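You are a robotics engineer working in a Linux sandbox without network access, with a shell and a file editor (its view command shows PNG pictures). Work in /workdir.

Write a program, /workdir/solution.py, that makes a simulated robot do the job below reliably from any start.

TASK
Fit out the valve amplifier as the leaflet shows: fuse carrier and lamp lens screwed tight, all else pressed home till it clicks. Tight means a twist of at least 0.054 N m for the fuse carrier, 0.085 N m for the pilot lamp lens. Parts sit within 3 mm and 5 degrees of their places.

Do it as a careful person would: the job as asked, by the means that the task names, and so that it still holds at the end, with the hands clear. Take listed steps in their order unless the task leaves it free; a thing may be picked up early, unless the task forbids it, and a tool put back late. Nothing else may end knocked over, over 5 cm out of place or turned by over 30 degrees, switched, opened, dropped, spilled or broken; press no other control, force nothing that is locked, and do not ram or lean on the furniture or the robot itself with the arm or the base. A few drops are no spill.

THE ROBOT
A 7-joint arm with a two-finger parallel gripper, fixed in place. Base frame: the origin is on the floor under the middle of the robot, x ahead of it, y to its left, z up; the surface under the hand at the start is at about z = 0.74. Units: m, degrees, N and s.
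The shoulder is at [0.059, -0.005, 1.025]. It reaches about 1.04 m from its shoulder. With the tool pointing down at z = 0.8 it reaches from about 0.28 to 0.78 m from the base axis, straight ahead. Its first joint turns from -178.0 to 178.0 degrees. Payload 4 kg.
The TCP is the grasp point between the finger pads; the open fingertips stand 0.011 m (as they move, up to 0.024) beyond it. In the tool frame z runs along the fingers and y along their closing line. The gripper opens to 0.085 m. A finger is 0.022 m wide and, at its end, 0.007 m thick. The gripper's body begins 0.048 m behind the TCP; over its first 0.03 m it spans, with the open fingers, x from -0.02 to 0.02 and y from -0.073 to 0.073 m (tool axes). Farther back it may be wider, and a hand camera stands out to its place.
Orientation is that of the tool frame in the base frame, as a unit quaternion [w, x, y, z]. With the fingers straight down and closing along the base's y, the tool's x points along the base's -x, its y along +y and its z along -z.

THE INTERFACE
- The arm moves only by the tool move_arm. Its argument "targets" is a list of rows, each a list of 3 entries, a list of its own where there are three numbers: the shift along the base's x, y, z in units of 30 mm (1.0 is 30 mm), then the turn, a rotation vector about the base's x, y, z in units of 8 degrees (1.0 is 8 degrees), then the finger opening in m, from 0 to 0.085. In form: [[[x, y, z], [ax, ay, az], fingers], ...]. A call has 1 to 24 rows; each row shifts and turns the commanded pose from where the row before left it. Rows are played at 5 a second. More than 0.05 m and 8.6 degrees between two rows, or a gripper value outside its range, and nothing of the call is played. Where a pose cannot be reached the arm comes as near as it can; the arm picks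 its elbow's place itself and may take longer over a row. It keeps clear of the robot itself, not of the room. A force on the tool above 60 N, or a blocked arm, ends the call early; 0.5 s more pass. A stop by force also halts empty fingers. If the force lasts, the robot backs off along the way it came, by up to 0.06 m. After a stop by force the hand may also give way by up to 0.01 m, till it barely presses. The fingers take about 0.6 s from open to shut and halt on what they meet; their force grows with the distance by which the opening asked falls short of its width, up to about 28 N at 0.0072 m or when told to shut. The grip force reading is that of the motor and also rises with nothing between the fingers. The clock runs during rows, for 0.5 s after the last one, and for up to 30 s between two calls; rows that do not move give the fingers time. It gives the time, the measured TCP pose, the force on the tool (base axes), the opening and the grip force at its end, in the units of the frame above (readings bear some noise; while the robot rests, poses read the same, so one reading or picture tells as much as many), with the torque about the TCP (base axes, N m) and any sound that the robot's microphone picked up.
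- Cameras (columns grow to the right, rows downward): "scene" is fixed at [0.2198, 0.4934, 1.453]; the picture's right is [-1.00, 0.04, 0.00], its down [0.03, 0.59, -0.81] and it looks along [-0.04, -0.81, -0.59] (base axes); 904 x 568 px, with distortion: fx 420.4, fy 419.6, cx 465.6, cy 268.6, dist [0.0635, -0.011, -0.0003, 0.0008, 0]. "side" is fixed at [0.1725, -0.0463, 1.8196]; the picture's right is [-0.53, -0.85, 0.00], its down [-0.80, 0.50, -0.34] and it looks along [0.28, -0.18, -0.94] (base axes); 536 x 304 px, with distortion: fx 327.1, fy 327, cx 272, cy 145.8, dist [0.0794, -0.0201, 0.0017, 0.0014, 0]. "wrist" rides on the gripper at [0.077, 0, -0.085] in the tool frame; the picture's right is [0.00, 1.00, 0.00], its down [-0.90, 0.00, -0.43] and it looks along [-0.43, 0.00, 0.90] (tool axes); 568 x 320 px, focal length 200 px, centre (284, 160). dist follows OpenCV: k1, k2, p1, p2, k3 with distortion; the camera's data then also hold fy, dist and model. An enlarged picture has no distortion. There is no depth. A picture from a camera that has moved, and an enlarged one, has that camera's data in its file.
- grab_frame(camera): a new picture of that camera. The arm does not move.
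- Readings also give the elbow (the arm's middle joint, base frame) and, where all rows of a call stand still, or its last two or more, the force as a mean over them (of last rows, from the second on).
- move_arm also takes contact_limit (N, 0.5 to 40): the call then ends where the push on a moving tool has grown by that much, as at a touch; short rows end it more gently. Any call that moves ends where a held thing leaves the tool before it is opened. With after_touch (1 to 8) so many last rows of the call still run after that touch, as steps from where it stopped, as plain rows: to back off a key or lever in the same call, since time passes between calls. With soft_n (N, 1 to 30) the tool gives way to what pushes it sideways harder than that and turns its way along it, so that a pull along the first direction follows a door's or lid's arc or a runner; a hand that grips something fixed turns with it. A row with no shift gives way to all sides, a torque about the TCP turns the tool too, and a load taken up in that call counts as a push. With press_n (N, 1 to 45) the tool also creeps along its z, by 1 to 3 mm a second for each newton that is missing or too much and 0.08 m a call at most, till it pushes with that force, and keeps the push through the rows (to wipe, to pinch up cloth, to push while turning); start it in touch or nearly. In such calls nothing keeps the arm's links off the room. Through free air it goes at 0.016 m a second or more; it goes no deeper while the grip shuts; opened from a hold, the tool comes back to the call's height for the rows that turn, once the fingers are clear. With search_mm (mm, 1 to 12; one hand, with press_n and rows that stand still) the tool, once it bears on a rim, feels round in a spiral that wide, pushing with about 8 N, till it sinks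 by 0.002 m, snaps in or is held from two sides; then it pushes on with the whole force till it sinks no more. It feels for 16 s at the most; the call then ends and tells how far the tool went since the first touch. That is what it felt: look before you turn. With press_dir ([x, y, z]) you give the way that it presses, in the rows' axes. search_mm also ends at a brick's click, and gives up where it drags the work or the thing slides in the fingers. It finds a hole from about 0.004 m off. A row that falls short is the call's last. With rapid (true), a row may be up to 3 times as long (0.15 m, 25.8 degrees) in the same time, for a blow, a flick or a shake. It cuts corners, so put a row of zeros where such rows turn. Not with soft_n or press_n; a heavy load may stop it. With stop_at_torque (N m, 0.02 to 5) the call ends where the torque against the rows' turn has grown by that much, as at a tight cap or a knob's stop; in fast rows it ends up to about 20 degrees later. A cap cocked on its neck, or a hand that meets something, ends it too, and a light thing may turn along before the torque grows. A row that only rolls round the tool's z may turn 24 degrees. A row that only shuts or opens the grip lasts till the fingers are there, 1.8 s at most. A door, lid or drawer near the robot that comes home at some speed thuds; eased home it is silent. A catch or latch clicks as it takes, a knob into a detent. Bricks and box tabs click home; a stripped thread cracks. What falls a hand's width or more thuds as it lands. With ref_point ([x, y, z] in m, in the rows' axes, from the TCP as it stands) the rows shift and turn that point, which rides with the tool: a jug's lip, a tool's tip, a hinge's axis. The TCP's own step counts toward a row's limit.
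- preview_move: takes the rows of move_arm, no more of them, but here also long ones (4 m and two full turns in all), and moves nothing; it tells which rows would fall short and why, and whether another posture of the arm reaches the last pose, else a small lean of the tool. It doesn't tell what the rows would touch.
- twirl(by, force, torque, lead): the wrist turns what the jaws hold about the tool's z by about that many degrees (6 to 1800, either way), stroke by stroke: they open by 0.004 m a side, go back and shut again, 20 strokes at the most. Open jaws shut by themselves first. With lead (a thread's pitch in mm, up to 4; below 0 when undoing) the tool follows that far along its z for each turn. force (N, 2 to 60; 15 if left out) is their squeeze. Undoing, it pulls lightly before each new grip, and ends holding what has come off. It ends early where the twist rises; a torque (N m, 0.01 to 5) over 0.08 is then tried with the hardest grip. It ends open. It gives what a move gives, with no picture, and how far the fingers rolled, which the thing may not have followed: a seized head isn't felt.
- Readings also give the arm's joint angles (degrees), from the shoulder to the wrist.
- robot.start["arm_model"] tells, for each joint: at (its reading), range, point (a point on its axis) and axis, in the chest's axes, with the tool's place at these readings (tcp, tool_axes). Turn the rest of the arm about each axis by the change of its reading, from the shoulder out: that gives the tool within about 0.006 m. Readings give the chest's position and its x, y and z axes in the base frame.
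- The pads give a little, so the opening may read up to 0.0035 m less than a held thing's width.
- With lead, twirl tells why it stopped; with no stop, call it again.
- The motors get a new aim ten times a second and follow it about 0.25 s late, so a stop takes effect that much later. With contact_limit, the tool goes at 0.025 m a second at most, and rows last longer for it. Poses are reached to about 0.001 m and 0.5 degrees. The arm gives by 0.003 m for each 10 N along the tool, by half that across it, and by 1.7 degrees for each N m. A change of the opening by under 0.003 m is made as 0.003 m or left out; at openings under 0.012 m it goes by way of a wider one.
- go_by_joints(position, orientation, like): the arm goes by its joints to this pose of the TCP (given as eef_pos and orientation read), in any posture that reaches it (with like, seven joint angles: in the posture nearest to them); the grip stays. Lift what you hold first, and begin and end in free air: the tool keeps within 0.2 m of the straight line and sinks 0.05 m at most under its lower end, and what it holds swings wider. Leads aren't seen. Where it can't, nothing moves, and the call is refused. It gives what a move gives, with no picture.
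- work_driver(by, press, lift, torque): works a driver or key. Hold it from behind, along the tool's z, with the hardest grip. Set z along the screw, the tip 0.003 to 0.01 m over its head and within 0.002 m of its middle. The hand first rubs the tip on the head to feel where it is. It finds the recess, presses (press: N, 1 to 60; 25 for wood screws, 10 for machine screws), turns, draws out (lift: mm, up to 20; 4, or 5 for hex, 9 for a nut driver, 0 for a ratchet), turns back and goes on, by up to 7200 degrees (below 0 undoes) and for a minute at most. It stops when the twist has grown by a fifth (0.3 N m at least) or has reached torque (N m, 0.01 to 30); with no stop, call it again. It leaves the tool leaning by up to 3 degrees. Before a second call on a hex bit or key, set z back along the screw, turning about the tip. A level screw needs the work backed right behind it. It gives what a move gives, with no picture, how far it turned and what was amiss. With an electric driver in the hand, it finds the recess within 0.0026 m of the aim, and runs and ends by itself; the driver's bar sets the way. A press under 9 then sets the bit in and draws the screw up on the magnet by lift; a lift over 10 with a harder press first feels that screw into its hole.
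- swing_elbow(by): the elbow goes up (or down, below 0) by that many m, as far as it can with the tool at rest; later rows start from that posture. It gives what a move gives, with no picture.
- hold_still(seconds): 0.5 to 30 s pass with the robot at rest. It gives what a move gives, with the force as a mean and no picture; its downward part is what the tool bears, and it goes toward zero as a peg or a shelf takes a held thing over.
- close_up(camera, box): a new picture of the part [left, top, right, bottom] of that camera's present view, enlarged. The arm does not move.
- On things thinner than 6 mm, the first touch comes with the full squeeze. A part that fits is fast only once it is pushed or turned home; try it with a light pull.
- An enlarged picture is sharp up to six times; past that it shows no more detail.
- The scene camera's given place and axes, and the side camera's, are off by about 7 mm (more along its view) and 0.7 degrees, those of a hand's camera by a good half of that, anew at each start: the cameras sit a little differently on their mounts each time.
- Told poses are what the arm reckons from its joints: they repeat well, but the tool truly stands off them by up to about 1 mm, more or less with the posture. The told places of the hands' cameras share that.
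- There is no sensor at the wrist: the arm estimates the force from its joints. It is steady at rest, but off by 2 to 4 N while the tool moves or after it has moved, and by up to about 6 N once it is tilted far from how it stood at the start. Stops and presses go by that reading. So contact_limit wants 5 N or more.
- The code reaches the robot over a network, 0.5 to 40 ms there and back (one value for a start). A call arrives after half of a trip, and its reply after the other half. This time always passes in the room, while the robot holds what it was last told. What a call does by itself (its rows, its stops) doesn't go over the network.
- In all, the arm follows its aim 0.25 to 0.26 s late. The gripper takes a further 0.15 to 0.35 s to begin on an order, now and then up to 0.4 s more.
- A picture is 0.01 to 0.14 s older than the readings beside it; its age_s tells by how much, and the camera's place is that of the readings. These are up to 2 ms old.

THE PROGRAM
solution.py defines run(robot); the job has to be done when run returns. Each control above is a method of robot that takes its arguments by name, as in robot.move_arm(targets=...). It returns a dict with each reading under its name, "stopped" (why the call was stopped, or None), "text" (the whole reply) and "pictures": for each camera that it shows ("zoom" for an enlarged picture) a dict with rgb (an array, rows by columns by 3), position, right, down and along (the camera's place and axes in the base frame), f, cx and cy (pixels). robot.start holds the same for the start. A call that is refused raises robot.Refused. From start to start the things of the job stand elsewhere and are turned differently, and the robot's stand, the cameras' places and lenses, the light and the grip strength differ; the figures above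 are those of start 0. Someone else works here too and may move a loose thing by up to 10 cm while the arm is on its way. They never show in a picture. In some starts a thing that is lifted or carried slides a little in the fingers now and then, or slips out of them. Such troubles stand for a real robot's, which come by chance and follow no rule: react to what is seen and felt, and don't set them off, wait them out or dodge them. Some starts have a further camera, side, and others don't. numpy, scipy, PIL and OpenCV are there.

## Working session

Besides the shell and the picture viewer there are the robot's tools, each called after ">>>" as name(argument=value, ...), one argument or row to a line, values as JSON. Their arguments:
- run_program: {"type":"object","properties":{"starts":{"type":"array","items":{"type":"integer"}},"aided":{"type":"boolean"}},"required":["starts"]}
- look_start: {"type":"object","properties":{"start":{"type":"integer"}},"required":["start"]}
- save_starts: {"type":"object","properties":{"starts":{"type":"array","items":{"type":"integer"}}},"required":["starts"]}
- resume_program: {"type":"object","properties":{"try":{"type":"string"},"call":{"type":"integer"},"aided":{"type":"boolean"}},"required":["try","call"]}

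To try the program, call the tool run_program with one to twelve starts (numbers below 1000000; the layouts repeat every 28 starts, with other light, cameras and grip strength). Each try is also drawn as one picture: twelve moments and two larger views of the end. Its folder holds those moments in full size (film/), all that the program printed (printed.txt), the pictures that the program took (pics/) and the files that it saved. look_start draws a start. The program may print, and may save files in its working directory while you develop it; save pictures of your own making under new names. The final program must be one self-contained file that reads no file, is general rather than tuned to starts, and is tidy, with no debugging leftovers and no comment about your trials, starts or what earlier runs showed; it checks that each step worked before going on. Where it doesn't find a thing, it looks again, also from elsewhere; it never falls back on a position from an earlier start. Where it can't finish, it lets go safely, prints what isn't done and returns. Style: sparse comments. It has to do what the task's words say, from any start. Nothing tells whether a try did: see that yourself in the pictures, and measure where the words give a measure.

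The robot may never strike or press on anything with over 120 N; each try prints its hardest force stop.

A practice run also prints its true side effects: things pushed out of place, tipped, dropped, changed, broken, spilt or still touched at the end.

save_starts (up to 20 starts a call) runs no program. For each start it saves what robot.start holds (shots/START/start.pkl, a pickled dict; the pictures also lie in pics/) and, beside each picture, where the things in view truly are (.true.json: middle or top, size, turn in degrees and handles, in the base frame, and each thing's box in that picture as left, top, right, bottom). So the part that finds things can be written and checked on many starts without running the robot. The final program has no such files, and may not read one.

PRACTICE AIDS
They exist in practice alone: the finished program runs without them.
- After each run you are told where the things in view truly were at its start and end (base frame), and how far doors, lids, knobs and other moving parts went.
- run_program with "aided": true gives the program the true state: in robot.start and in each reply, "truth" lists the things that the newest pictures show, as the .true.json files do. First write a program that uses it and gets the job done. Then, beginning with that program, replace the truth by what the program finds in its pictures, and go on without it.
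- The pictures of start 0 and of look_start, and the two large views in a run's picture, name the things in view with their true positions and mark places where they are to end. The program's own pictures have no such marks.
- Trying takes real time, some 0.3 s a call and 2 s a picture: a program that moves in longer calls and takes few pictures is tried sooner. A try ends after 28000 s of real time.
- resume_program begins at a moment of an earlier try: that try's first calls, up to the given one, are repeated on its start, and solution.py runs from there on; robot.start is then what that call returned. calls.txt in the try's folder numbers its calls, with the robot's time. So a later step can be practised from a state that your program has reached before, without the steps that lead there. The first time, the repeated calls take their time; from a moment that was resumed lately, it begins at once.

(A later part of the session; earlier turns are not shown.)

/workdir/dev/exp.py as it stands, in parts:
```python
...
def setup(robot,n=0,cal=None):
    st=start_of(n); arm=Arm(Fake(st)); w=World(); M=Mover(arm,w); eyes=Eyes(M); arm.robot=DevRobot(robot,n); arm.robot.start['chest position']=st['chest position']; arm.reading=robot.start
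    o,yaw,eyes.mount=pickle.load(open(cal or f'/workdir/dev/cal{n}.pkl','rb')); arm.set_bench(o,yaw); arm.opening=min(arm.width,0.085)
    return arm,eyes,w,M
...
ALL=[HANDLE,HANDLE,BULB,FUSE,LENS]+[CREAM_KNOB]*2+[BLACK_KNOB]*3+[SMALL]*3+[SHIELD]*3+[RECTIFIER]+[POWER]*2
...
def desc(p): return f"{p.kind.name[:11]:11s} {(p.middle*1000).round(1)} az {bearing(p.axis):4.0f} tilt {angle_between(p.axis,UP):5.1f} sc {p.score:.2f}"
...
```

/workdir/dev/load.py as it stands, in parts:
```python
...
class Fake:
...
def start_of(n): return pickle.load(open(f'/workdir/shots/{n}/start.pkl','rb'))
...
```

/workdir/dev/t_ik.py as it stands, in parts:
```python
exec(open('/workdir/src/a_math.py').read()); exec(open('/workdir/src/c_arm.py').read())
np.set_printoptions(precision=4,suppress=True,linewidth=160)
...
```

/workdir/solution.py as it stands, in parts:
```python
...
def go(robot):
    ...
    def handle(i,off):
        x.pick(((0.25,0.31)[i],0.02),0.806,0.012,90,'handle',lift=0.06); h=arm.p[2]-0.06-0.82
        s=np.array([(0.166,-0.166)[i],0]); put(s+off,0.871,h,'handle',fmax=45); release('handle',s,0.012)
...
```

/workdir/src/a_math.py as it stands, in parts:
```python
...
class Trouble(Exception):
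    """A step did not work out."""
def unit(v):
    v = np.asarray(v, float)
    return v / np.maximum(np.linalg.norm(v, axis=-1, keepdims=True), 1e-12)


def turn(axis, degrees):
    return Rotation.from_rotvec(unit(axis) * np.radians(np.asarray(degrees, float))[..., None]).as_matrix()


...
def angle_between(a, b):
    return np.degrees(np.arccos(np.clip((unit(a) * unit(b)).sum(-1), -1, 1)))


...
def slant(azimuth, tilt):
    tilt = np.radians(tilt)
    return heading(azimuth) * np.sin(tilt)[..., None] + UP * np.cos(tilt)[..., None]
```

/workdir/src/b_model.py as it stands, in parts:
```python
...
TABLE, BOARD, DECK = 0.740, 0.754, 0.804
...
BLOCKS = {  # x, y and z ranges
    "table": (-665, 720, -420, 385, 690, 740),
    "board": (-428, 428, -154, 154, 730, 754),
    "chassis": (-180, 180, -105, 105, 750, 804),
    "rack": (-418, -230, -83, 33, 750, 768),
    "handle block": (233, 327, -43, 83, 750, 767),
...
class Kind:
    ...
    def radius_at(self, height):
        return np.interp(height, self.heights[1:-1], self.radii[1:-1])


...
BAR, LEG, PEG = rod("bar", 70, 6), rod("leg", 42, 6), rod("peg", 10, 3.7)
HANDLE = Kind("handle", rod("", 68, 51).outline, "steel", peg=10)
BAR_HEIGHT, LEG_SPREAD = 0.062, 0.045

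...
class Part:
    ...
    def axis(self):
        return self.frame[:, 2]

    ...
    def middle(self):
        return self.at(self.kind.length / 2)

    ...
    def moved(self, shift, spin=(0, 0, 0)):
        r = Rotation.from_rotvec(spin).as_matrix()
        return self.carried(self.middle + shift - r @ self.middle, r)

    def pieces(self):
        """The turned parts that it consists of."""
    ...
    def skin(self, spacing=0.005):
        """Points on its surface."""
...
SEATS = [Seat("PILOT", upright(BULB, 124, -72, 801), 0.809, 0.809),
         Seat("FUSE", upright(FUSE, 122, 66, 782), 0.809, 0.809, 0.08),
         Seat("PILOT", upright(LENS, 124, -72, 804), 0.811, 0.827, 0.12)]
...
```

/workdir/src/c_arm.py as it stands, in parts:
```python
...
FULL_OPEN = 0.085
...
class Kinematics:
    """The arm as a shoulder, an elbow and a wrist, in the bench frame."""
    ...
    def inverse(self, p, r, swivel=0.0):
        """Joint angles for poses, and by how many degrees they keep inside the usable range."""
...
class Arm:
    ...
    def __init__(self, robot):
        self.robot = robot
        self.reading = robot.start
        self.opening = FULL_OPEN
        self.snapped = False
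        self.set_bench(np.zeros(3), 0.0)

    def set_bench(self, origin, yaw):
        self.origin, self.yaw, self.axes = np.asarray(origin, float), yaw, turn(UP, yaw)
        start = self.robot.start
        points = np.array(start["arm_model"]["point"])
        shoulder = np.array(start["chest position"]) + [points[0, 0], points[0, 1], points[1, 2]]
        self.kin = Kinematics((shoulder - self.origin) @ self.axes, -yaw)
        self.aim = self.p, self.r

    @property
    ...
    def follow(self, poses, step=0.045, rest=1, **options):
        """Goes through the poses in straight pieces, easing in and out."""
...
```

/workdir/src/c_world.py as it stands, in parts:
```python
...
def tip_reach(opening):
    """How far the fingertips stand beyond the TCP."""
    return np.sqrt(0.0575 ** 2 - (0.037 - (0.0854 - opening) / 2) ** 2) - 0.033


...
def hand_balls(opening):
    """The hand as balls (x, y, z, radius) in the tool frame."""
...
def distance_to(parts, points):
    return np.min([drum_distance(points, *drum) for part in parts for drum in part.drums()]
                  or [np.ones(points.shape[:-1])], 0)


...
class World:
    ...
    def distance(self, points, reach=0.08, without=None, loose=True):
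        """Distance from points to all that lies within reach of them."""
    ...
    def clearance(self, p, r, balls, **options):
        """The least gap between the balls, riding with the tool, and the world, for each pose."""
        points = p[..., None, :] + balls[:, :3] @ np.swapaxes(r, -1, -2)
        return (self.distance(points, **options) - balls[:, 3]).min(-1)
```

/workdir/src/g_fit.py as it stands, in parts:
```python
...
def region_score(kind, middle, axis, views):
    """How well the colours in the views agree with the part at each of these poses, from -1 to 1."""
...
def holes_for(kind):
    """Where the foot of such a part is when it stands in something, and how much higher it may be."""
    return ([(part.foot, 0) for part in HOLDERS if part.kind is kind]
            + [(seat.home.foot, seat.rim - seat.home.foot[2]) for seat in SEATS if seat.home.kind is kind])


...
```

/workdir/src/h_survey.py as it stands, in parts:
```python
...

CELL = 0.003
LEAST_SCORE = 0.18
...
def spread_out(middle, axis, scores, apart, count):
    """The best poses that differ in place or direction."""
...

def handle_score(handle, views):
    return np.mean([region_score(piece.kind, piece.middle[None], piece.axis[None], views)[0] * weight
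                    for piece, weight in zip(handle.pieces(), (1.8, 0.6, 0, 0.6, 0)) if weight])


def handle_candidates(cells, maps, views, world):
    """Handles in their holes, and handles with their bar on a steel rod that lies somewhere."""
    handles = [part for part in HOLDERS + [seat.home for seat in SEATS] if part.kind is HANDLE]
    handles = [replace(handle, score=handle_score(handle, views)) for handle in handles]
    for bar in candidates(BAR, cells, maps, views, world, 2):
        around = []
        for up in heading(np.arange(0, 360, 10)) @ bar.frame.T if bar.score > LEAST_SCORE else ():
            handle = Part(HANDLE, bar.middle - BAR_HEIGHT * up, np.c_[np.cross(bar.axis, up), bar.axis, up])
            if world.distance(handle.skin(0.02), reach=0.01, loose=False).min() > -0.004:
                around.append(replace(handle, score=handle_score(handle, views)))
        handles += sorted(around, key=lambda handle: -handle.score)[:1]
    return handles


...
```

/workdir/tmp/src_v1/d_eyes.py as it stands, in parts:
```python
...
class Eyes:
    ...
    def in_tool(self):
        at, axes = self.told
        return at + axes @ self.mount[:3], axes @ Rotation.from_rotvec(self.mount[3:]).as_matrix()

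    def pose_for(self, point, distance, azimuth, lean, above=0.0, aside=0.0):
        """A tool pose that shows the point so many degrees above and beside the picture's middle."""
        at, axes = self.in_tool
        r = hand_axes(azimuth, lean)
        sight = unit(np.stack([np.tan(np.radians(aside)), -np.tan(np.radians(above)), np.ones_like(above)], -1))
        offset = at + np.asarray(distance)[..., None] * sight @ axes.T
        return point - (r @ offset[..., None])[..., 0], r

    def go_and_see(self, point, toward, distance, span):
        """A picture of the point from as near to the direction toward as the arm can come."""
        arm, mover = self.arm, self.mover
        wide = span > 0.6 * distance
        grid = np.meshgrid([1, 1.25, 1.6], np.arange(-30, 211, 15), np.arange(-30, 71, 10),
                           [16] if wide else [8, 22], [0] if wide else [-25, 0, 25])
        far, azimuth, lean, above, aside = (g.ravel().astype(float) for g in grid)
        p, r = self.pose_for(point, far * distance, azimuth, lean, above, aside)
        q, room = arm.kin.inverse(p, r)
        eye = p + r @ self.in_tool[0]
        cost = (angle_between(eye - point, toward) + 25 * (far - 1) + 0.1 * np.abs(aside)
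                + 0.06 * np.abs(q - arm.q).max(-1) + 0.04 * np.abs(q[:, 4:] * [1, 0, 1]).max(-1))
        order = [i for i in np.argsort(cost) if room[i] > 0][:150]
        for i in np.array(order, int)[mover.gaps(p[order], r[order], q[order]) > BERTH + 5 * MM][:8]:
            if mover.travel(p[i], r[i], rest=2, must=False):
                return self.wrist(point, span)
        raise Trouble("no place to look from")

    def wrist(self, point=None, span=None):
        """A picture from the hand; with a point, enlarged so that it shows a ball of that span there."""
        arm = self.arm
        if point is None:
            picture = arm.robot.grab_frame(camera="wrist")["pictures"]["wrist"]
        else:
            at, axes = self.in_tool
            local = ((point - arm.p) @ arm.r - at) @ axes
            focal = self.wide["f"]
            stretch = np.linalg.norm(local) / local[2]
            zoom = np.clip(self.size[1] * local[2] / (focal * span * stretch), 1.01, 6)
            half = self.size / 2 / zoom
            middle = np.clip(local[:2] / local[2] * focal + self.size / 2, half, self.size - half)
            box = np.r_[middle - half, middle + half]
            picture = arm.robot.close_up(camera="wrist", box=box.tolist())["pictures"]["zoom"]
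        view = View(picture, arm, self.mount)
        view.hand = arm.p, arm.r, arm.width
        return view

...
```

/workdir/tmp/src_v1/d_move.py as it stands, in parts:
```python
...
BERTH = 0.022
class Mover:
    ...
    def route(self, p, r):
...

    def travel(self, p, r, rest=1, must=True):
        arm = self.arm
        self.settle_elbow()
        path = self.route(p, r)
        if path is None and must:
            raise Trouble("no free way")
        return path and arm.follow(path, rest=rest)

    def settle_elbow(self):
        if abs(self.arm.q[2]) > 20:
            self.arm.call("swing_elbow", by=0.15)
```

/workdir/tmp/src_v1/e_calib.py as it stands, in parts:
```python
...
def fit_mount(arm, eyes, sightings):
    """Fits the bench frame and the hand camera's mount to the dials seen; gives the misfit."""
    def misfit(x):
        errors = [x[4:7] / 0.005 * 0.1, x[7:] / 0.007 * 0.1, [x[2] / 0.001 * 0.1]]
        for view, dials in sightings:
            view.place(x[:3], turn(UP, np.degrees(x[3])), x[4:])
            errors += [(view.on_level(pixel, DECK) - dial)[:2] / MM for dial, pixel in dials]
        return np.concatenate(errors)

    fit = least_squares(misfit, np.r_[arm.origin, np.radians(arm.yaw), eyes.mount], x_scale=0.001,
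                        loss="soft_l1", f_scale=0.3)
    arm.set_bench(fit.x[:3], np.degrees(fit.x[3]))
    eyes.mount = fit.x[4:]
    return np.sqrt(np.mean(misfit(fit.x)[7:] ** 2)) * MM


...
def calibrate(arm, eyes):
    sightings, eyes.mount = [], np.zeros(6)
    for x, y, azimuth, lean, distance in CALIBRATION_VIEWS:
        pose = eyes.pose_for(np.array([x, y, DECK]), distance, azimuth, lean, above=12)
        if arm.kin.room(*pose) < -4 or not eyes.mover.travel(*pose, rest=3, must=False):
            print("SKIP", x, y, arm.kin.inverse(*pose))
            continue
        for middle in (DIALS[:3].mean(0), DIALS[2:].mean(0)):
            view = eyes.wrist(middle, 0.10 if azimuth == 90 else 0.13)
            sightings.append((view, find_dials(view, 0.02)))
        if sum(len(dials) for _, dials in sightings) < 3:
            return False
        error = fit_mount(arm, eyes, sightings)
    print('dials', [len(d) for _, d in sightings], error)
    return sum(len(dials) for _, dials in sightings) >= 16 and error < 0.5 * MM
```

View /workdir/tmp/m.png

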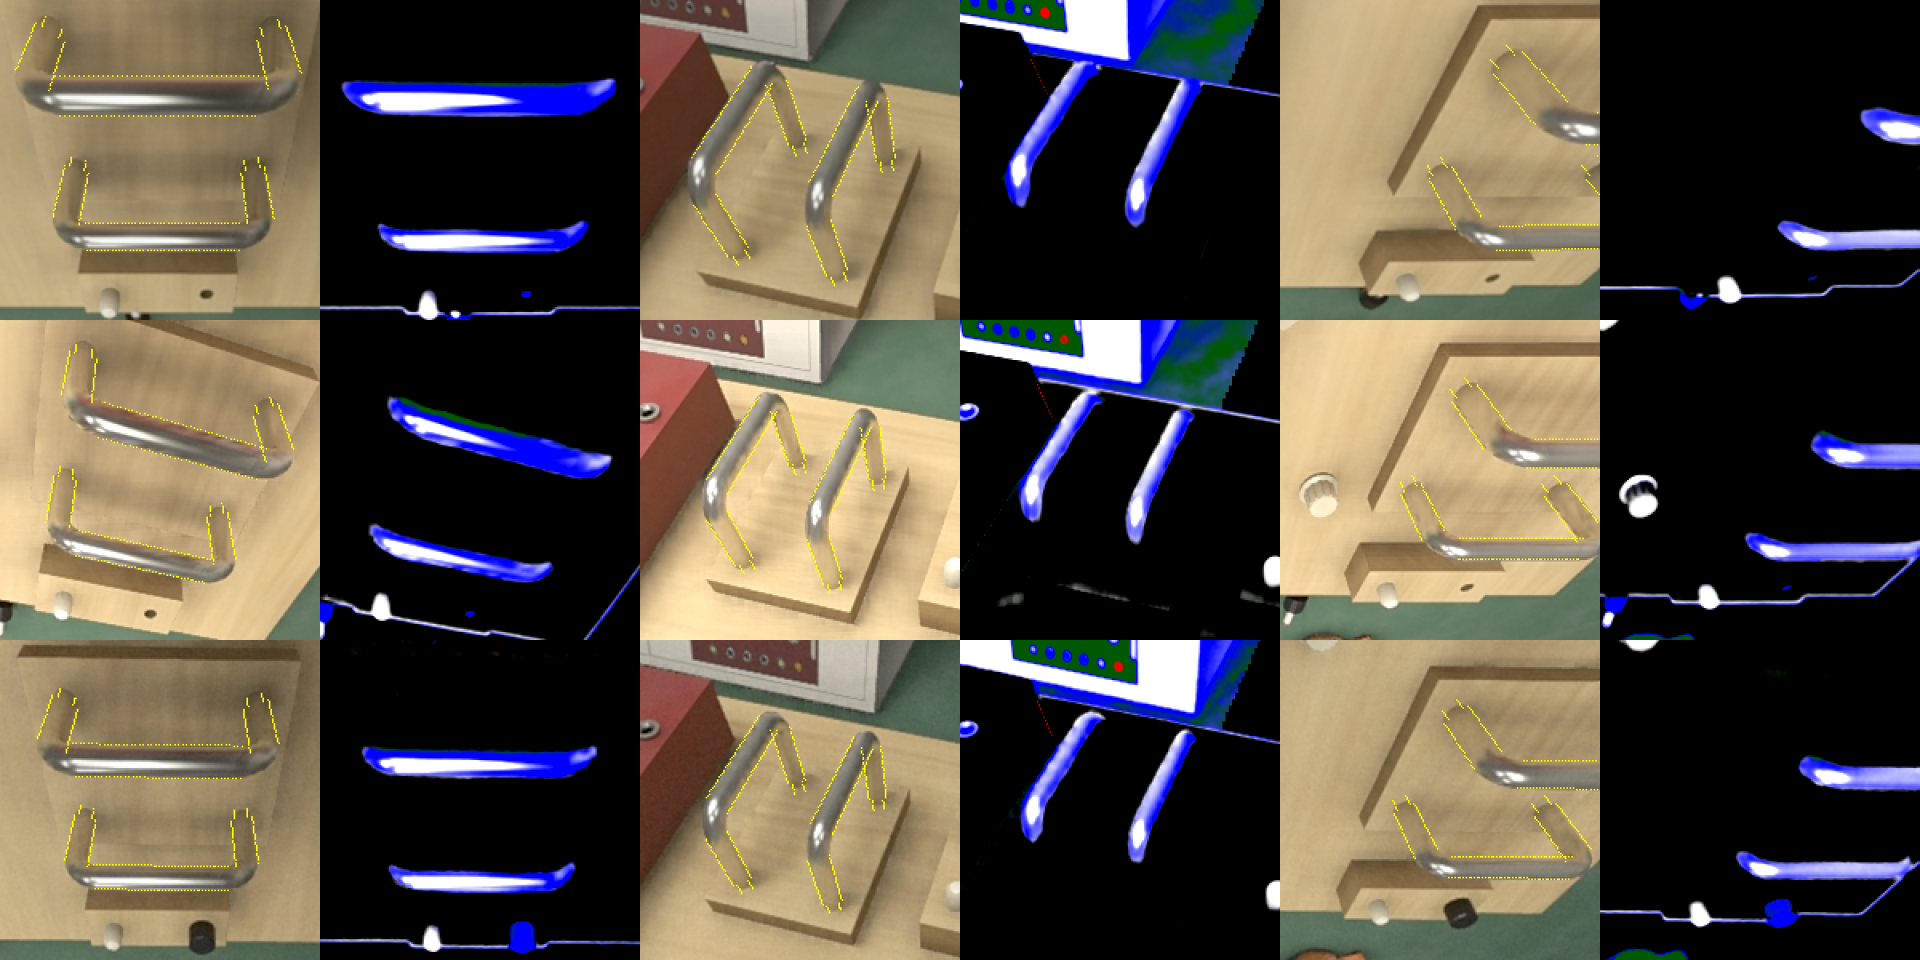

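```bash
cd /workdir; python3 - <<'E'
s=open('src/h_survey.py').read()
old=s[s.index('def handle_score'):s.index('def handle_candidates')]
new='''def handle_score(handle, views):
    """Upright legs mirror what they stand on, so legs count only as far as they lie."""
    bar, left, _, right, _ = (region_score(piece.kind, piece.middle[None], piece.axis[None], views)[0]
                              for piece in handle.pieces())
    legs = 0.25 * (1 - abs(handle.axis[2]))
    return (1 - 2 * legs) * bar + legs * (left + right)


'''
s=s.replace(old,new)
s=s.replace("if world.distance(handle.skin(0.02), reach=0.01, loose=False).min() > -0.004:","if up[2] < 0.8 and abs(world.distance(handle.skin(0.02), reach=0.01, loose=False).min()) < 0.004:")
s=s[s.index('CELL = 0.003'):]
s='''# ---------------------------------------------------------------- finding the parts

'''+s
open('src/h_survey.py','w').write(s)
s=open('src/b_model.py').read().replace('BAR_HEIGHT, LEG_SPREAD = 0.062, 0.045','BAR_HEIGHT, LEG_SPREAD = 0.0625, 0.045'); open('src/b_model.py','w').write(s)

s=open('src/d_move.py').read()
old=s[s.index('    def travel'):s.index('    def settle_elbow')]
new='''    def travel(self, p, r, rest=1):
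        """Goes to the pose; False if there is no free way."""
        self.settle_elbow()
        path = self.route(p, r)
        if path is None:
            return False
        ended = self.arm.follow(path, rest=rest)
        if ended:
            raise Trouble("the arm was held up: " + ended)
        return True

'''
s=s.replace(old,new); open('src/d_move.py','w').write(s)
s=open('src/d_eyes.py').read()
old=s[s.index('    def go_and_see'):s.index('    def wrist')]
new='''    def go_and_see(self, point, toward, distance, span, part=None):
        """A picture of the point from as near to the direction toward as the arm can come."""
        arm, mover = self.arm, self.mover
        wide = span > 0.8 * distance
        grid = np.meshgrid([1, 1.25, 1.6], np.arange(-30, 211, 15), np.arange(-30, 71, 10),
                           [16] if wide else [8, 22], [0] if wide else [-25, 0, 25])
        far, azimuth, lean, above, aside = (g.ravel().astype(float) for g in grid)
        p, r = self.pose_for(point, far * distance, azimuth, lean, above, aside)
        q, room = arm.kin.inverse(p, r)
        sight = unit(p + r @ self.in_tool[0] - point)
        cost = (angle_between(sight, toward) + 25 * (far - 1) + 0.1 * np.abs(aside)
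                + 0.06 * np.abs(q - arm.q).max(-1) + 0.04 * np.abs(q[:, 4:] * [1, 0, 1]).max(-1))
        order = np.argsort(cost + 1e3 * (room <= 0))[:min(400, (room > 0).sum())]
        if part is not None:
            path = point + sight[order, None] * np.arange(part.kind.radius + 0.004, 0.12, 0.006)[:, None]
            cost[order] += 40 * (mover.world.distance(path, reach=0.01, without=part).min(1) < 0.005)
            order = order[np.argsort(cost[order])]
        for i in order[mover.gaps(p[order], r[order], q[order]) > BERTH + 5 * MM][:8]:
            if mover.travel(p[i], r[i], rest=2):
                return self.wrist(point, span)
        raise Trouble("no place to look from")

'''
s=s.replace(old,new); open('src/d_eyes.py','w').write(s)
s=open('src/e_calib.py').read()
s=s.replace(", rest=3, must=False)",", rest=3)").replace('''            print("SKIP", x, y, arm.kin.inverse(*pose))\n''','').replace("    print('dials', [len(d) for _, d in sightings], error)\n","").replace("    sightings, eyes.mount = [], np.zeros(6)\n","    sightings, error, eyes.mount = [], np.inf, np.zeros(6)\n")
s=s.replace("    arm.set_bench(fit.x[:3], np.degrees(fit.x[3]))","    arm.set_bench(fit.x[:3], np.degrees(fit.x[3]))")
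open('src/e_calib.py','w').write(s)
s=open('src/c_arm.py').read()
s=s.replace('''        self.origin, self.yaw, self.axes = np.asarray(origin, float), yaw, turn(UP, yaw)
''','''        p, r = self.origin + self.axes @ self.aim[0], self.axes @ self.aim[1]
        self.origin, self.yaw, self.axes = np.asarray(origin, float), yaw, turn(UP, yaw)
        self.aim = (p - self.origin) @ self.axes, self.axes.T @ r
''').replace('''        self.kin = Kinematics((shoulder - self.origin) @ self.axes, -yaw)
        self.aim = self.p, self.r
''','''        self.kin = Kinematics((shoulder - self.origin) @ self.axes, -yaw)
''').replace('''        self.set_bench(np.zeros(3), 0.0)

    def set_bench''','''        self.origin, self.axes = np.zeros(3), np.eye(3)
        self.aim = self.p, self.r
        self.set_bench(np.zeros(3), 0.0)

    def set_bench''')
open('src/c_arm.py','w').write(s)
E
cat > src/i_grasp.py <<'E'
# ---------------------------------------------------------------- choosing a grasp

PAD_HALF, PAD_LENGTH = 0.011, 0.035
LEAST_GAP, SIDE_GAP = 1.2 * MM, 3 * MM


@dataclass(eq=False)
class Grasp:
    """A pose of the tool in a part's frame."""
    p: np.ndarray
    r: np.ndarray
    width: float
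    cost: float = 0.0

    @property
    def tilt(self):
        return angle_between(self.r[:, 2], -UP)


def gap_to(part, p, r, opening):
    balls = hand_balls(round(opening, 4))
    return (distance_to([part], p[..., None, :] + balls[:, :3] @ r.T) - balls[:, 3]).min(-1)


def pinches(kind, low, high, tilts, backs):
    """Grasps of a turned part, between two heights, with the fingers coming from its x side."""
    heights = np.arange(low, high, 0.5) * MM
    width = round(2 * kind.radius_at(heights).max(), 4)
    tip = tip_reach(width)
    for tilt, side, back, depth in itertools.product(tilts, (1, -1), backs, (0, 3.5, 8)):
        along = -slant(0, tilt)
        r = np.c_[np.cross(side * EY, along), side * EY, along]
        p = (high - back) * MM * UP + (depth * MM - tip) * along
        x, _, z = ((heights[:, None] * UP - p) @ r).T
        bite = np.min([PAD_HALF - np.abs(x), tip - z, z - tip + PAD_LENGTH], 0) / MM
        contact = 0.5 * (bite > 0).sum()
        if contact >= 7 and bite.max() >= 3 and back <= high - low + 8 and (tilt or not depth):
            yield Grasp(p, r, width, max(22 - contact, 0) / 12 + max(6 - bite.max(), 0) / 3)


@functools.lru_cache(maxsize=None)
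def grasps_of(kind):
    """All sound grasps of a kind of part, the best first."""
    part = Part(kind, np.zeros(3), np.eye(3))
    if kind is HANDLE:
        bar = part.pieces()[0]
        rolls = [Part(BAR, bar.foot, np.c_[up, np.cross(EY, up), EY]) for up in slant(0, np.arange(-90, 91, 15))]
        grasps = [Grasp(roll.foot + roll.frame @ g.p, roll.frame @ g.r, g.width, g.cost)
                  for roll in rolls for g in pinches(BAR, 0, 70, (90, 70, 50), (35,))]
    else:
        grasps = [grasp for low, high in kind.grips for grasp in
                  pinches(kind, low, high, (0, 15, 30, 45, 60, 75, 90, 110, 130, 145), (2, 5, 8, 11, 15, 21, 29))]
    grasps = [grasp for grasp in grasps if gap_to(part, grasp.p, grasp.r, grasp.width + 1.5 * MM) > 0]
    for grasp in grasps:
        grasp.cost += grasp.tilt / 30
    return sorted(grasps, key=lambda grasp: grasp.cost)


def tool_poses(grasps, part):
    """For each grasp, the tool's poses all round the part."""
    if part.kind is HANDLE:
        frames = part.frame @ turn(UP, np.array([0, 180]))
    else:
        x = unit(np.cross(np.cross(part.axis, UP if abs(part.axis[2]) < 0.98 else EX), part.axis))
        frames = np.c_[x, np.cross(part.axis, x), part.axis] @ turn(UP, np.arange(0, 360, 15))
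    p, r = np.array([grasp.p for grasp in grasps]), np.array([grasp.r for grasp in grasps])
    return part.foot + np.einsum("sij,gj->gsi", frames, p), frames @ r[:, None]


def way_up(part):
    """The first move of a part that is taken up: out of its hole, if it stands in one."""
    holes = [hole for hole, _ in holes_for(part.kind)] if part.axis[2] > 0.9 else []
    if any(np.linalg.norm(part.foot[:2] - hole[:2]) < 0.006 for hole in holes):
        tops = [seat.clear for seat in SEATS
                if seat.home.kind is part.kind and np.linalg.norm(part.foot[:2] - seat.home.foot[:2]) < 0.006]
        return part.axis * (max(tops, default=part.foot[2] + part.kind.peg) + 0.006 - part.foot[2])
    return 0.008 * UP


def way_down(seat):
    return (seat.clear + 0.010 - seat.home.foot[2]) * UP


@dataclass
class Pick:
    grasp: Grasp
    p: np.ndarray
    r: np.ndarray
    start: np.ndarray
    opening: float
    settled: Part  # the part as it lies once the fingers have shut
    cost: float


class Planner:
    """Weighs grasps by the room that the hand and the arm have where a part lies and where it is to go."""

    def __init__(self, arm, world):
        self.arm, self.world = arm, world

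    def strain(self, grasps, part, lift, without=None, spare=2 * SIDE_GAP):
        """The tool's poses round the part and their cost, infinite where the hand cannot be."""
        p, r = tool_poses(grasps, part)
        shape = p.shape[:2]
        p, r = p.reshape(-1, 3), r.reshape(-1, 3, 3)
        widths = np.repeat([grasp.width for grasp in grasps], shape[1])
        cost = np.full(len(p), np.inf)
        for width in set(widths):
            some = np.flatnonzero((widths == width) & (r[:, 2, 2] < 0.1))
            if not len(some):
                continue
            q, room = self.arm.kin.inverse(p[some], r[some])
            room = np.minimum(room, self.arm.kin.room(p[some] + lift, r[some]))
            balls = np.unique(np.vstack([hand_balls(round(min(width + extra, FULL_OPEN), 4))
                                         for extra in np.linspace(0, spare, 2 + int(spare / 0.02))]), axis=0)
            balls[:, 3] += 0.03 * np.maximum(-balls[:, 2], 0)
            gap = np.where(room > 0, 0.01, -1)
            for group in (balls[:, 3] > 0.016, balls[:, 3] < 0.002, (balls[:, 3] >= 0.002) & (balls[:, 3] <= 0.016)):
                free = gap > LEAST_GAP
                gap[free] = np.minimum(gap[free], self.world.clearance(
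                    p[some[free]], r[some[free]], balls[group], reach=balls[group, 3].max() + 0.01, without=without))
            awkward = np.maximum(8 - room, 0) / 8 + np.maximum(20 - np.abs(q[:, 5]), 0) / 10 + np.abs(q[:, 6]) / 900
            cost[some] = np.where(gap > LEAST_GAP, awkward + np.maximum(5 - gap / MM, 0) / 3, np.inf)
        return p.reshape(*shape, 3), r.reshape(*shape, 3, 3), cost.reshape(shape)

    def way_out(self, p, r, opening, part):
        """The point, clear of the part, from which the open hand slides straight to this pose."""
        rising = unit(UP - r[:, 1] * r[2, 1])
        for way in (-r[:, 2], unit(rising - r[:, 2]), rising):
            line = p + np.arange(0, 0.1, 0.005)[:, None] * way
            gaps, rs = gap_to(part, line, r, opening), np.broadcast_to(r, (len(line), 3, 3))
            end = 4 + np.argmax(np.r_[gaps[4:-1] > 0.012, True])
            clear = self.world.clearance(line, rs, hand_balls(round(opening, 4)), without=part)
            if gaps.min() > 0 and clear[:end + 1].min() > LEAST_GAP and self.arm.kin.room(line, rs)[:end + 1].min() > -4:
                return line[end]
        return None

    def pick(self, part, weigh, settled=None, spare=2 * SIDE_GAP):
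        """The best pick of the part; weigh gives what the grasps cost afterwards."""
        settled = settled or part
        grasps, options = grasps_of(part.kind), []
        for i in range(0, len(grasps), 30):
            chunk = grasps[i:i + 30]
            if len(options) >= 20 and chunk[0].cost > options[4][0]:
                break
            after = weigh(chunk)
            chunk, after = [grasp for grasp, a in zip(chunk, after) if a < np.inf], after[after < np.inf]
            if chunk:
                p, r, cost = self.strain(chunk, settled, way_up(settled), part, spare)
                options += [(cost[g, s] + after[g] + chunk[g].cost, chunk[g], p[g, s], r[g, s])
                            for g, s in np.argwhere(cost < np.inf)]
                options.sort(key=lambda option: option[0])
        for cost, grasp, p, r in options[:40]:
            for extra in (0.010, 0.005, 0):
                opening = min(grasp.width + spare + extra, FULL_OPEN)
                start = self.way_out(p, r, opening, part)
                if start is not None and (not extra or self.world.clearance(
                        p, r, hand_balls(round(opening, 4)), without=part) > extra / 3):
                    return Pick(grasp, p, r, start, opening, settled, cost)
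        return None

    def pick_for(self, part, seat):
        """A pick that also serves to put the part on its seat."""
        def weigh(grasps):
            cost = self.strain(grasps, seat.home, way_down(seat), part)[2].min(1)
            return np.where([grasp.tilt < 91 for grasp in grasps], cost, np.inf)
        return self.pick(part, weigh)

    def pick_to_move(self, part):
        """Any pick, if need be one that turns or shifts a lying part as the fingers shut."""
        def weigh(grasps):
            return np.array([abs(grasp.tilt - 75) / 60 - grasp.tilt / 30 + 3 for grasp in grasps])

        aside = unit(np.cross(part.axis, UP) + 1e-9)
        nudges = [(0, 0, 0.006), (3, 0, 0.006), (-3, 0, 0.006), (0, 20, 0.022), (0, -20, 0.022), (7, 0, 0.014),
                  (-7, 0, 0.014), (0, 42, 0.045), (0, -42, 0.045)]
        for shift, spin, spare in nudges:
            settled = part.moved(shift * MM * aside, np.radians(spin) * UP)
            found = self.pick(part, weigh, settled, spare)
            if found:
                return found
        return None

    def places(self, grasp, target, lift):
        """Poses of the tool that hold the part at the target, the best first."""
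        p, r, cost = (x[0] for x in self.strain([grasp], target, lift))
        cost = cost + np.abs(self.arm.kin.inverse(p, r)[0] - self.arm.q).max(-1) / 300
        return [(cost[i], p[i], r[i]) for i in np.argsort(cost) if cost[i] < np.inf]

    def lay_downs(self, grasp, seat):
        """Ways to put a held part down in the open, best the ones from which it goes straight to its seat."""
        kind = seat.home.kind
        spots = np.array([[x, y, TABLE] for x in np.arange(-0.30, 0.41, 0.05) for y in (-0.22, -0.26, -0.30)])
        crowding = (0.11 - self.world.distance(spots + 0.015 * UP, reach=0.11, without=None, table=False)) / 0.02
        merit = crowding + np.abs(np.linalg.norm((spots - self.arm.kin.shoulder)[:, :2], axis=1) - 0.5) / 0.08
        spots = spread_out(spots, np.tile(UP, (len(spots), 1)), -merit, 0.12, 3)[0]
        onward = [g for g in grasps_of(kind) if g.tilt < 91]
        onward = [g for g, cost in zip(onward, self.strain(onward, seat.home, way_down(seat))[2].min(1)) if cost < 2]
        rests = [(0, np.eye(3))] if not kind.peg else []
        rests += [(max(90 - tilt, 0) / 8, turn(UP, yaw) @ turn(EY, tilt)) for tilt in (90, 70, 50) for yaw in range(0, 360, 30)]
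        options = []
        for spot, (extra, frame) in itertools.product(spots, rests):
            if extra and len(options) > 3:
                continue
            target = Part(kind, spot - frame[:, 2] * kind.length / 2, frame)
            target = target.moved((TABLE - target.skin()[:, 2].min()) * UP)
            for cost, p, r in self.places(grasp, target.moved(MM * UP), 0.02 * UP)[:1]:
                fitting = [g for g in onward if (g.tilt > 25) == (frame[2, 2] < 0.99)][:30]
                then = np.min(self.strain(fitting, target, 0.01 * UP)[2].min(1) + [g.cost for g in fitting]) if fitting else 20
                options.append((cost + extra + min(then, 20), target, p, r))
        return sorted(options, key=lambda option: option[0])


E
python3 - <<'E'
s=open('/workdir/src/i_grasp.py').read()
s=s.replace("crowding = (0.11 - self.world.distance(spots + 0.015 * UP, reach=0.11, without=None, table=False)) / 0.02",
"crowding = np.maximum(0.1 - np.minimum(distance_to(self.world.loose, spots), BLOCKS[\"board\"][2] * MM - spots[:, 1] + 0.02), 0) / 0.01")
open('/workdir/src/i_grasp.py','w').write(s)
E
cat > dev/t13.py <<'E'
exec(open('/workdir/dev/exp.py').read())
KN={k.name:k for k in ALL}
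def gd(k): return f"tilt {k.grasp.tilt:3.0f} cam{'+' if k.grasp.r[2,0]>0 else '-'} w {k.grasp.width*1000:.0f} open {k.opening*1000:.0f} h {(k.grasp.p+tip_reach(k.grasp.width)*k.grasp.r[:,2])[2]*1000:.0f} lean {angle_between(k.r[:,2],-UP):3.0f} cost {k.cost:.1f}"
for n in eval(sys.argv[1]):
    arm,eyes,W,M=setup(Fake(start_of(n)),n); W.unseen=[]
    W.loose=[Part(KN[k],f,a,s) for k,f,a,s in pickle.load(open(f'data/{n}/found.pkl','rb'))]; W.heaps=pickle.load(open(f'data/{n}/heap.pkl','rb'))
    P=Planner(arm,W); print('==',n,(arm.kin.shoulder*1000).round(),len(W.loose))
    for seat in SEATS:
        t0=time.time(); parts=[p for p in W.loose if p.kind is seat.home.kind]
        picks=[(P.pick_for(p,seat),p) for p in parts]; k,part=min(picks,key=lambda x:x[0].cost if x[0] else 99)
        line=f"{desc(part)[:-8]} -> "
        if k: line+=gd(k)
        else:
            k=P.pick_to_move(part)
            if k:
                W.loose.remove(part); L=P.lay_downs(k.grasp,seat); W.loose.append(part)
                line+='MOVE '+gd(k)+f" nudge {np.linalg.norm(k.settled.middle-part.middle)*1000:.0f} {angle_between(k.settled.axis,part.axis):.0f} "+(f"to {desc(L[0][1])[12:-8]} {L[0][0]:.1f}" if L else 'NOWHERE')
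            else: line+='STUCK'
        if len(sys.argv)>2 or not k or k.cost>1.5: print(line,'%.1fs'%(time.time()-t0))
        W.loose.remove(part); W.fitted.append(seat.home)
E
export OMP_NUM_THREADS=1; (python3 dev/t7.py "(0,1,2,4,6)" > tmp/a.txt 2>&1 &  python3 dev/t7.py "(8,9,10,12,13)" > tmp/b.txt 2>&1; wait); cat tmp/a.txt tmp/b.txt | cut -c1-70;  python3 dev/t13.py "(0,)" 1
```

```text
0 time 17.7 found 19 heap 79
     handle:0.47,0.45/-0.4 pilot b:0.48/-0.51 fuse ca:0.65/-0.21 lamp 
1 time 15.9 found 19 heap 76
     handle:0.39,0.43/-0.26 pilot b:0.42/-0.57 fuse ca:0.51/-0.21 lamp
2 time 13.4 found 19 heap 78
     handle:0.42,0.48/-0.26 pilot b:0.57/-0.67 fuse ca:0.53/-0.23 lamp
4 time 16.8 found 19 heap 74
     handle:0.49,0.53/-0.32 pilot b:0.54/-0.68 fuse ca:0.61/0.44 lamp 
6 time 16.3 found 19 heap 77
     handle:0.41,0.45/-0.36 pilot b:0.54/-0.59 fuse ca:0.55/-0.39 lamp
8 time 21.0 found 19 heap 79
    black knob  [ 322.6 -168.6  754.5] az -101 tilt  58.4 sc 0.66 err 
     handle:0.44,0.48/-0.33 pilot b:0.49/-0.68 fuse ca:0.58/-0.21 lamp
9 time 15.5 found 19 heap 76
     handle:0.41,0.4/-0.48 pilot b:0.49/-0.53 fuse ca:0.58/-0.24 lamp 
10 time 16.0 found 19 heap 80
    power valve [-200.7  -17.8  792.5] az    0 tilt  26.0 sc 0.48 err 
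     handle:0.43,0.48/-0.37 pilot b:0.55/-0.58 fuse ca:0.58/-0.36 lamp
12 time 15.5 found 19 heap 78
    rectifier   [-509.6   75.5  758.6] az   60 tilt  85.1 sc 0.51 err 
     handle:0.45,0.49/-0.46 pilot b:0.54/-0.68 fuse ca:0.56/-0.37 lamp
13 time 15.7 found 19 heap 77
     handle:0.41,0.48/-0.25 pilot b:0.53/-0.69 fuse ca:0.54/-0.25 lamp
== 0 [ 122. -614. 1024.] 19
pilot bulb  [384.9 -14.6 788. ] az  -72 tilt  10.2 -> tilt   0 cam- w 12 open 28 h 14 lean  10 cost 1.5 0.1s
fuse carrie [430.7  -4.1 756.2] az    3 tilt 112.0 -> MOVE tilt 110 cam+ w 18 open 34 h 40 lean   2 cost 4.4 nudge 0 0 to [-150.  -260.   749.2] az    0 tilt  90.0 4.6 1.2s
lamp lens   [ 384.7 -135.6  769.5] az  -67 tilt   5.0 -> tilt   0 cam- w 25 open 41 h 8 lean   5 cost 1.2 0.1s
cream knob  [ 228.7 -186.9  750. ] az  107 tilt   1.5 -> tilt   0 cam- w 19 open 35 h 8 lean   1 cost 1.0 0.2s
black knob  [ 389.3 -194.   749.3] az  -94 tilt   1.9 -> tilt   0 cam- w 19 open 35 h 8 lean   2 cost 1.0 0.3s
black knob  [ 147.5 -181.8  750.1] az -153 tilt   5.1 -> tilt   0 cam- w 19 open 35 h 8 lean   5 cost 1.0 0.1s
black knob  [ 454.3 -159.5  749.6] az  165 tilt   2.0 -> tilt   0 cam- w 19 open 35 h 8 lean   2 cost 1.0 0.1s
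cream knob  [ 285.3 -199.8  750.1] az  -11 tilt   1.7 -> tilt   0 cam- w 19 open 35 h 8 lean   2 cost 1.0 0.1s
small valve [-257.5  -64.5  789. ] az  -88 tilt   0.5 -> tilt   0 cam- w 21 open 37 h 26 lean   0 cost 0.1 0.3s
small valve [-324.   -64.3  789. ] az  -55 tilt   2.0 -> tilt   0 cam- w 21 open 37 h 26 lean   2 cost 0.1 0.1s
small valve [-390.   -65.3  789. ] az -145 tilt   1.3 -> tilt  15 cam+ w 21 open 37 h 24 lean  15 cost 0.5 0.1s
valve shiel [-323.5 -189.2  754.2] az   87 tilt  88.3 -> tilt  75 cam+ w 28 open 44 h 45 lean  13 cost 3.2 1.0s
valve shiel [-277.5 -212.1  754. ] az -118 tilt  89.6 -> tilt  30 cam- w 28 open 44 h 29 lean  60 cost 1.9 0.5s
valve shiel [-445.3 -110.3  762.2] az  176 tilt 109.6 -> MOVE tilt 110 cam+ w 28 open 44 h 32 lean  14 cost 3.6 nudge 0 0 to [ 400.  -260.   753.9] az  -30 tilt  90.0 2.1 1.1s
rectifier   [-324.     6.2  804.4] az  -60 tilt   2.8 -> tilt  15 cam+ w 39 open 55 h 56 lean  18 cost 1.5 0.2s
power valve [-225.3   53.   769.3] az  163 tilt  90.7 -> MOVE tilt  90 cam+ w 32 open 48 h 22 lean  15 cost 4.5 nudge 0 0 to [-250.  -300.   755.9] az   60 tilt  90.0 1.4 2.1s
power valve [-230.2  111.8  769.3] az   96 tilt  90.0 -> MOVE tilt 110 cam+ w 29 open 45 h 64 lean  20 cost 4.3 nudge 0 0 to [-250.  -300.   755.9] az   60 tilt  90.0 1.5 1.4s
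handle      [250.  20. 792.] az    0 tilt   0.0 -> tilt   0 cam- w 12 open 28 h 55 lean   0 cost 0.0 0.1s
handle      [310.  20. 792.] az    0 tilt   0.0 -> tilt   0 cam+ w 12 open 28 h 55 lean   0 cost 0.0 0.0s
```

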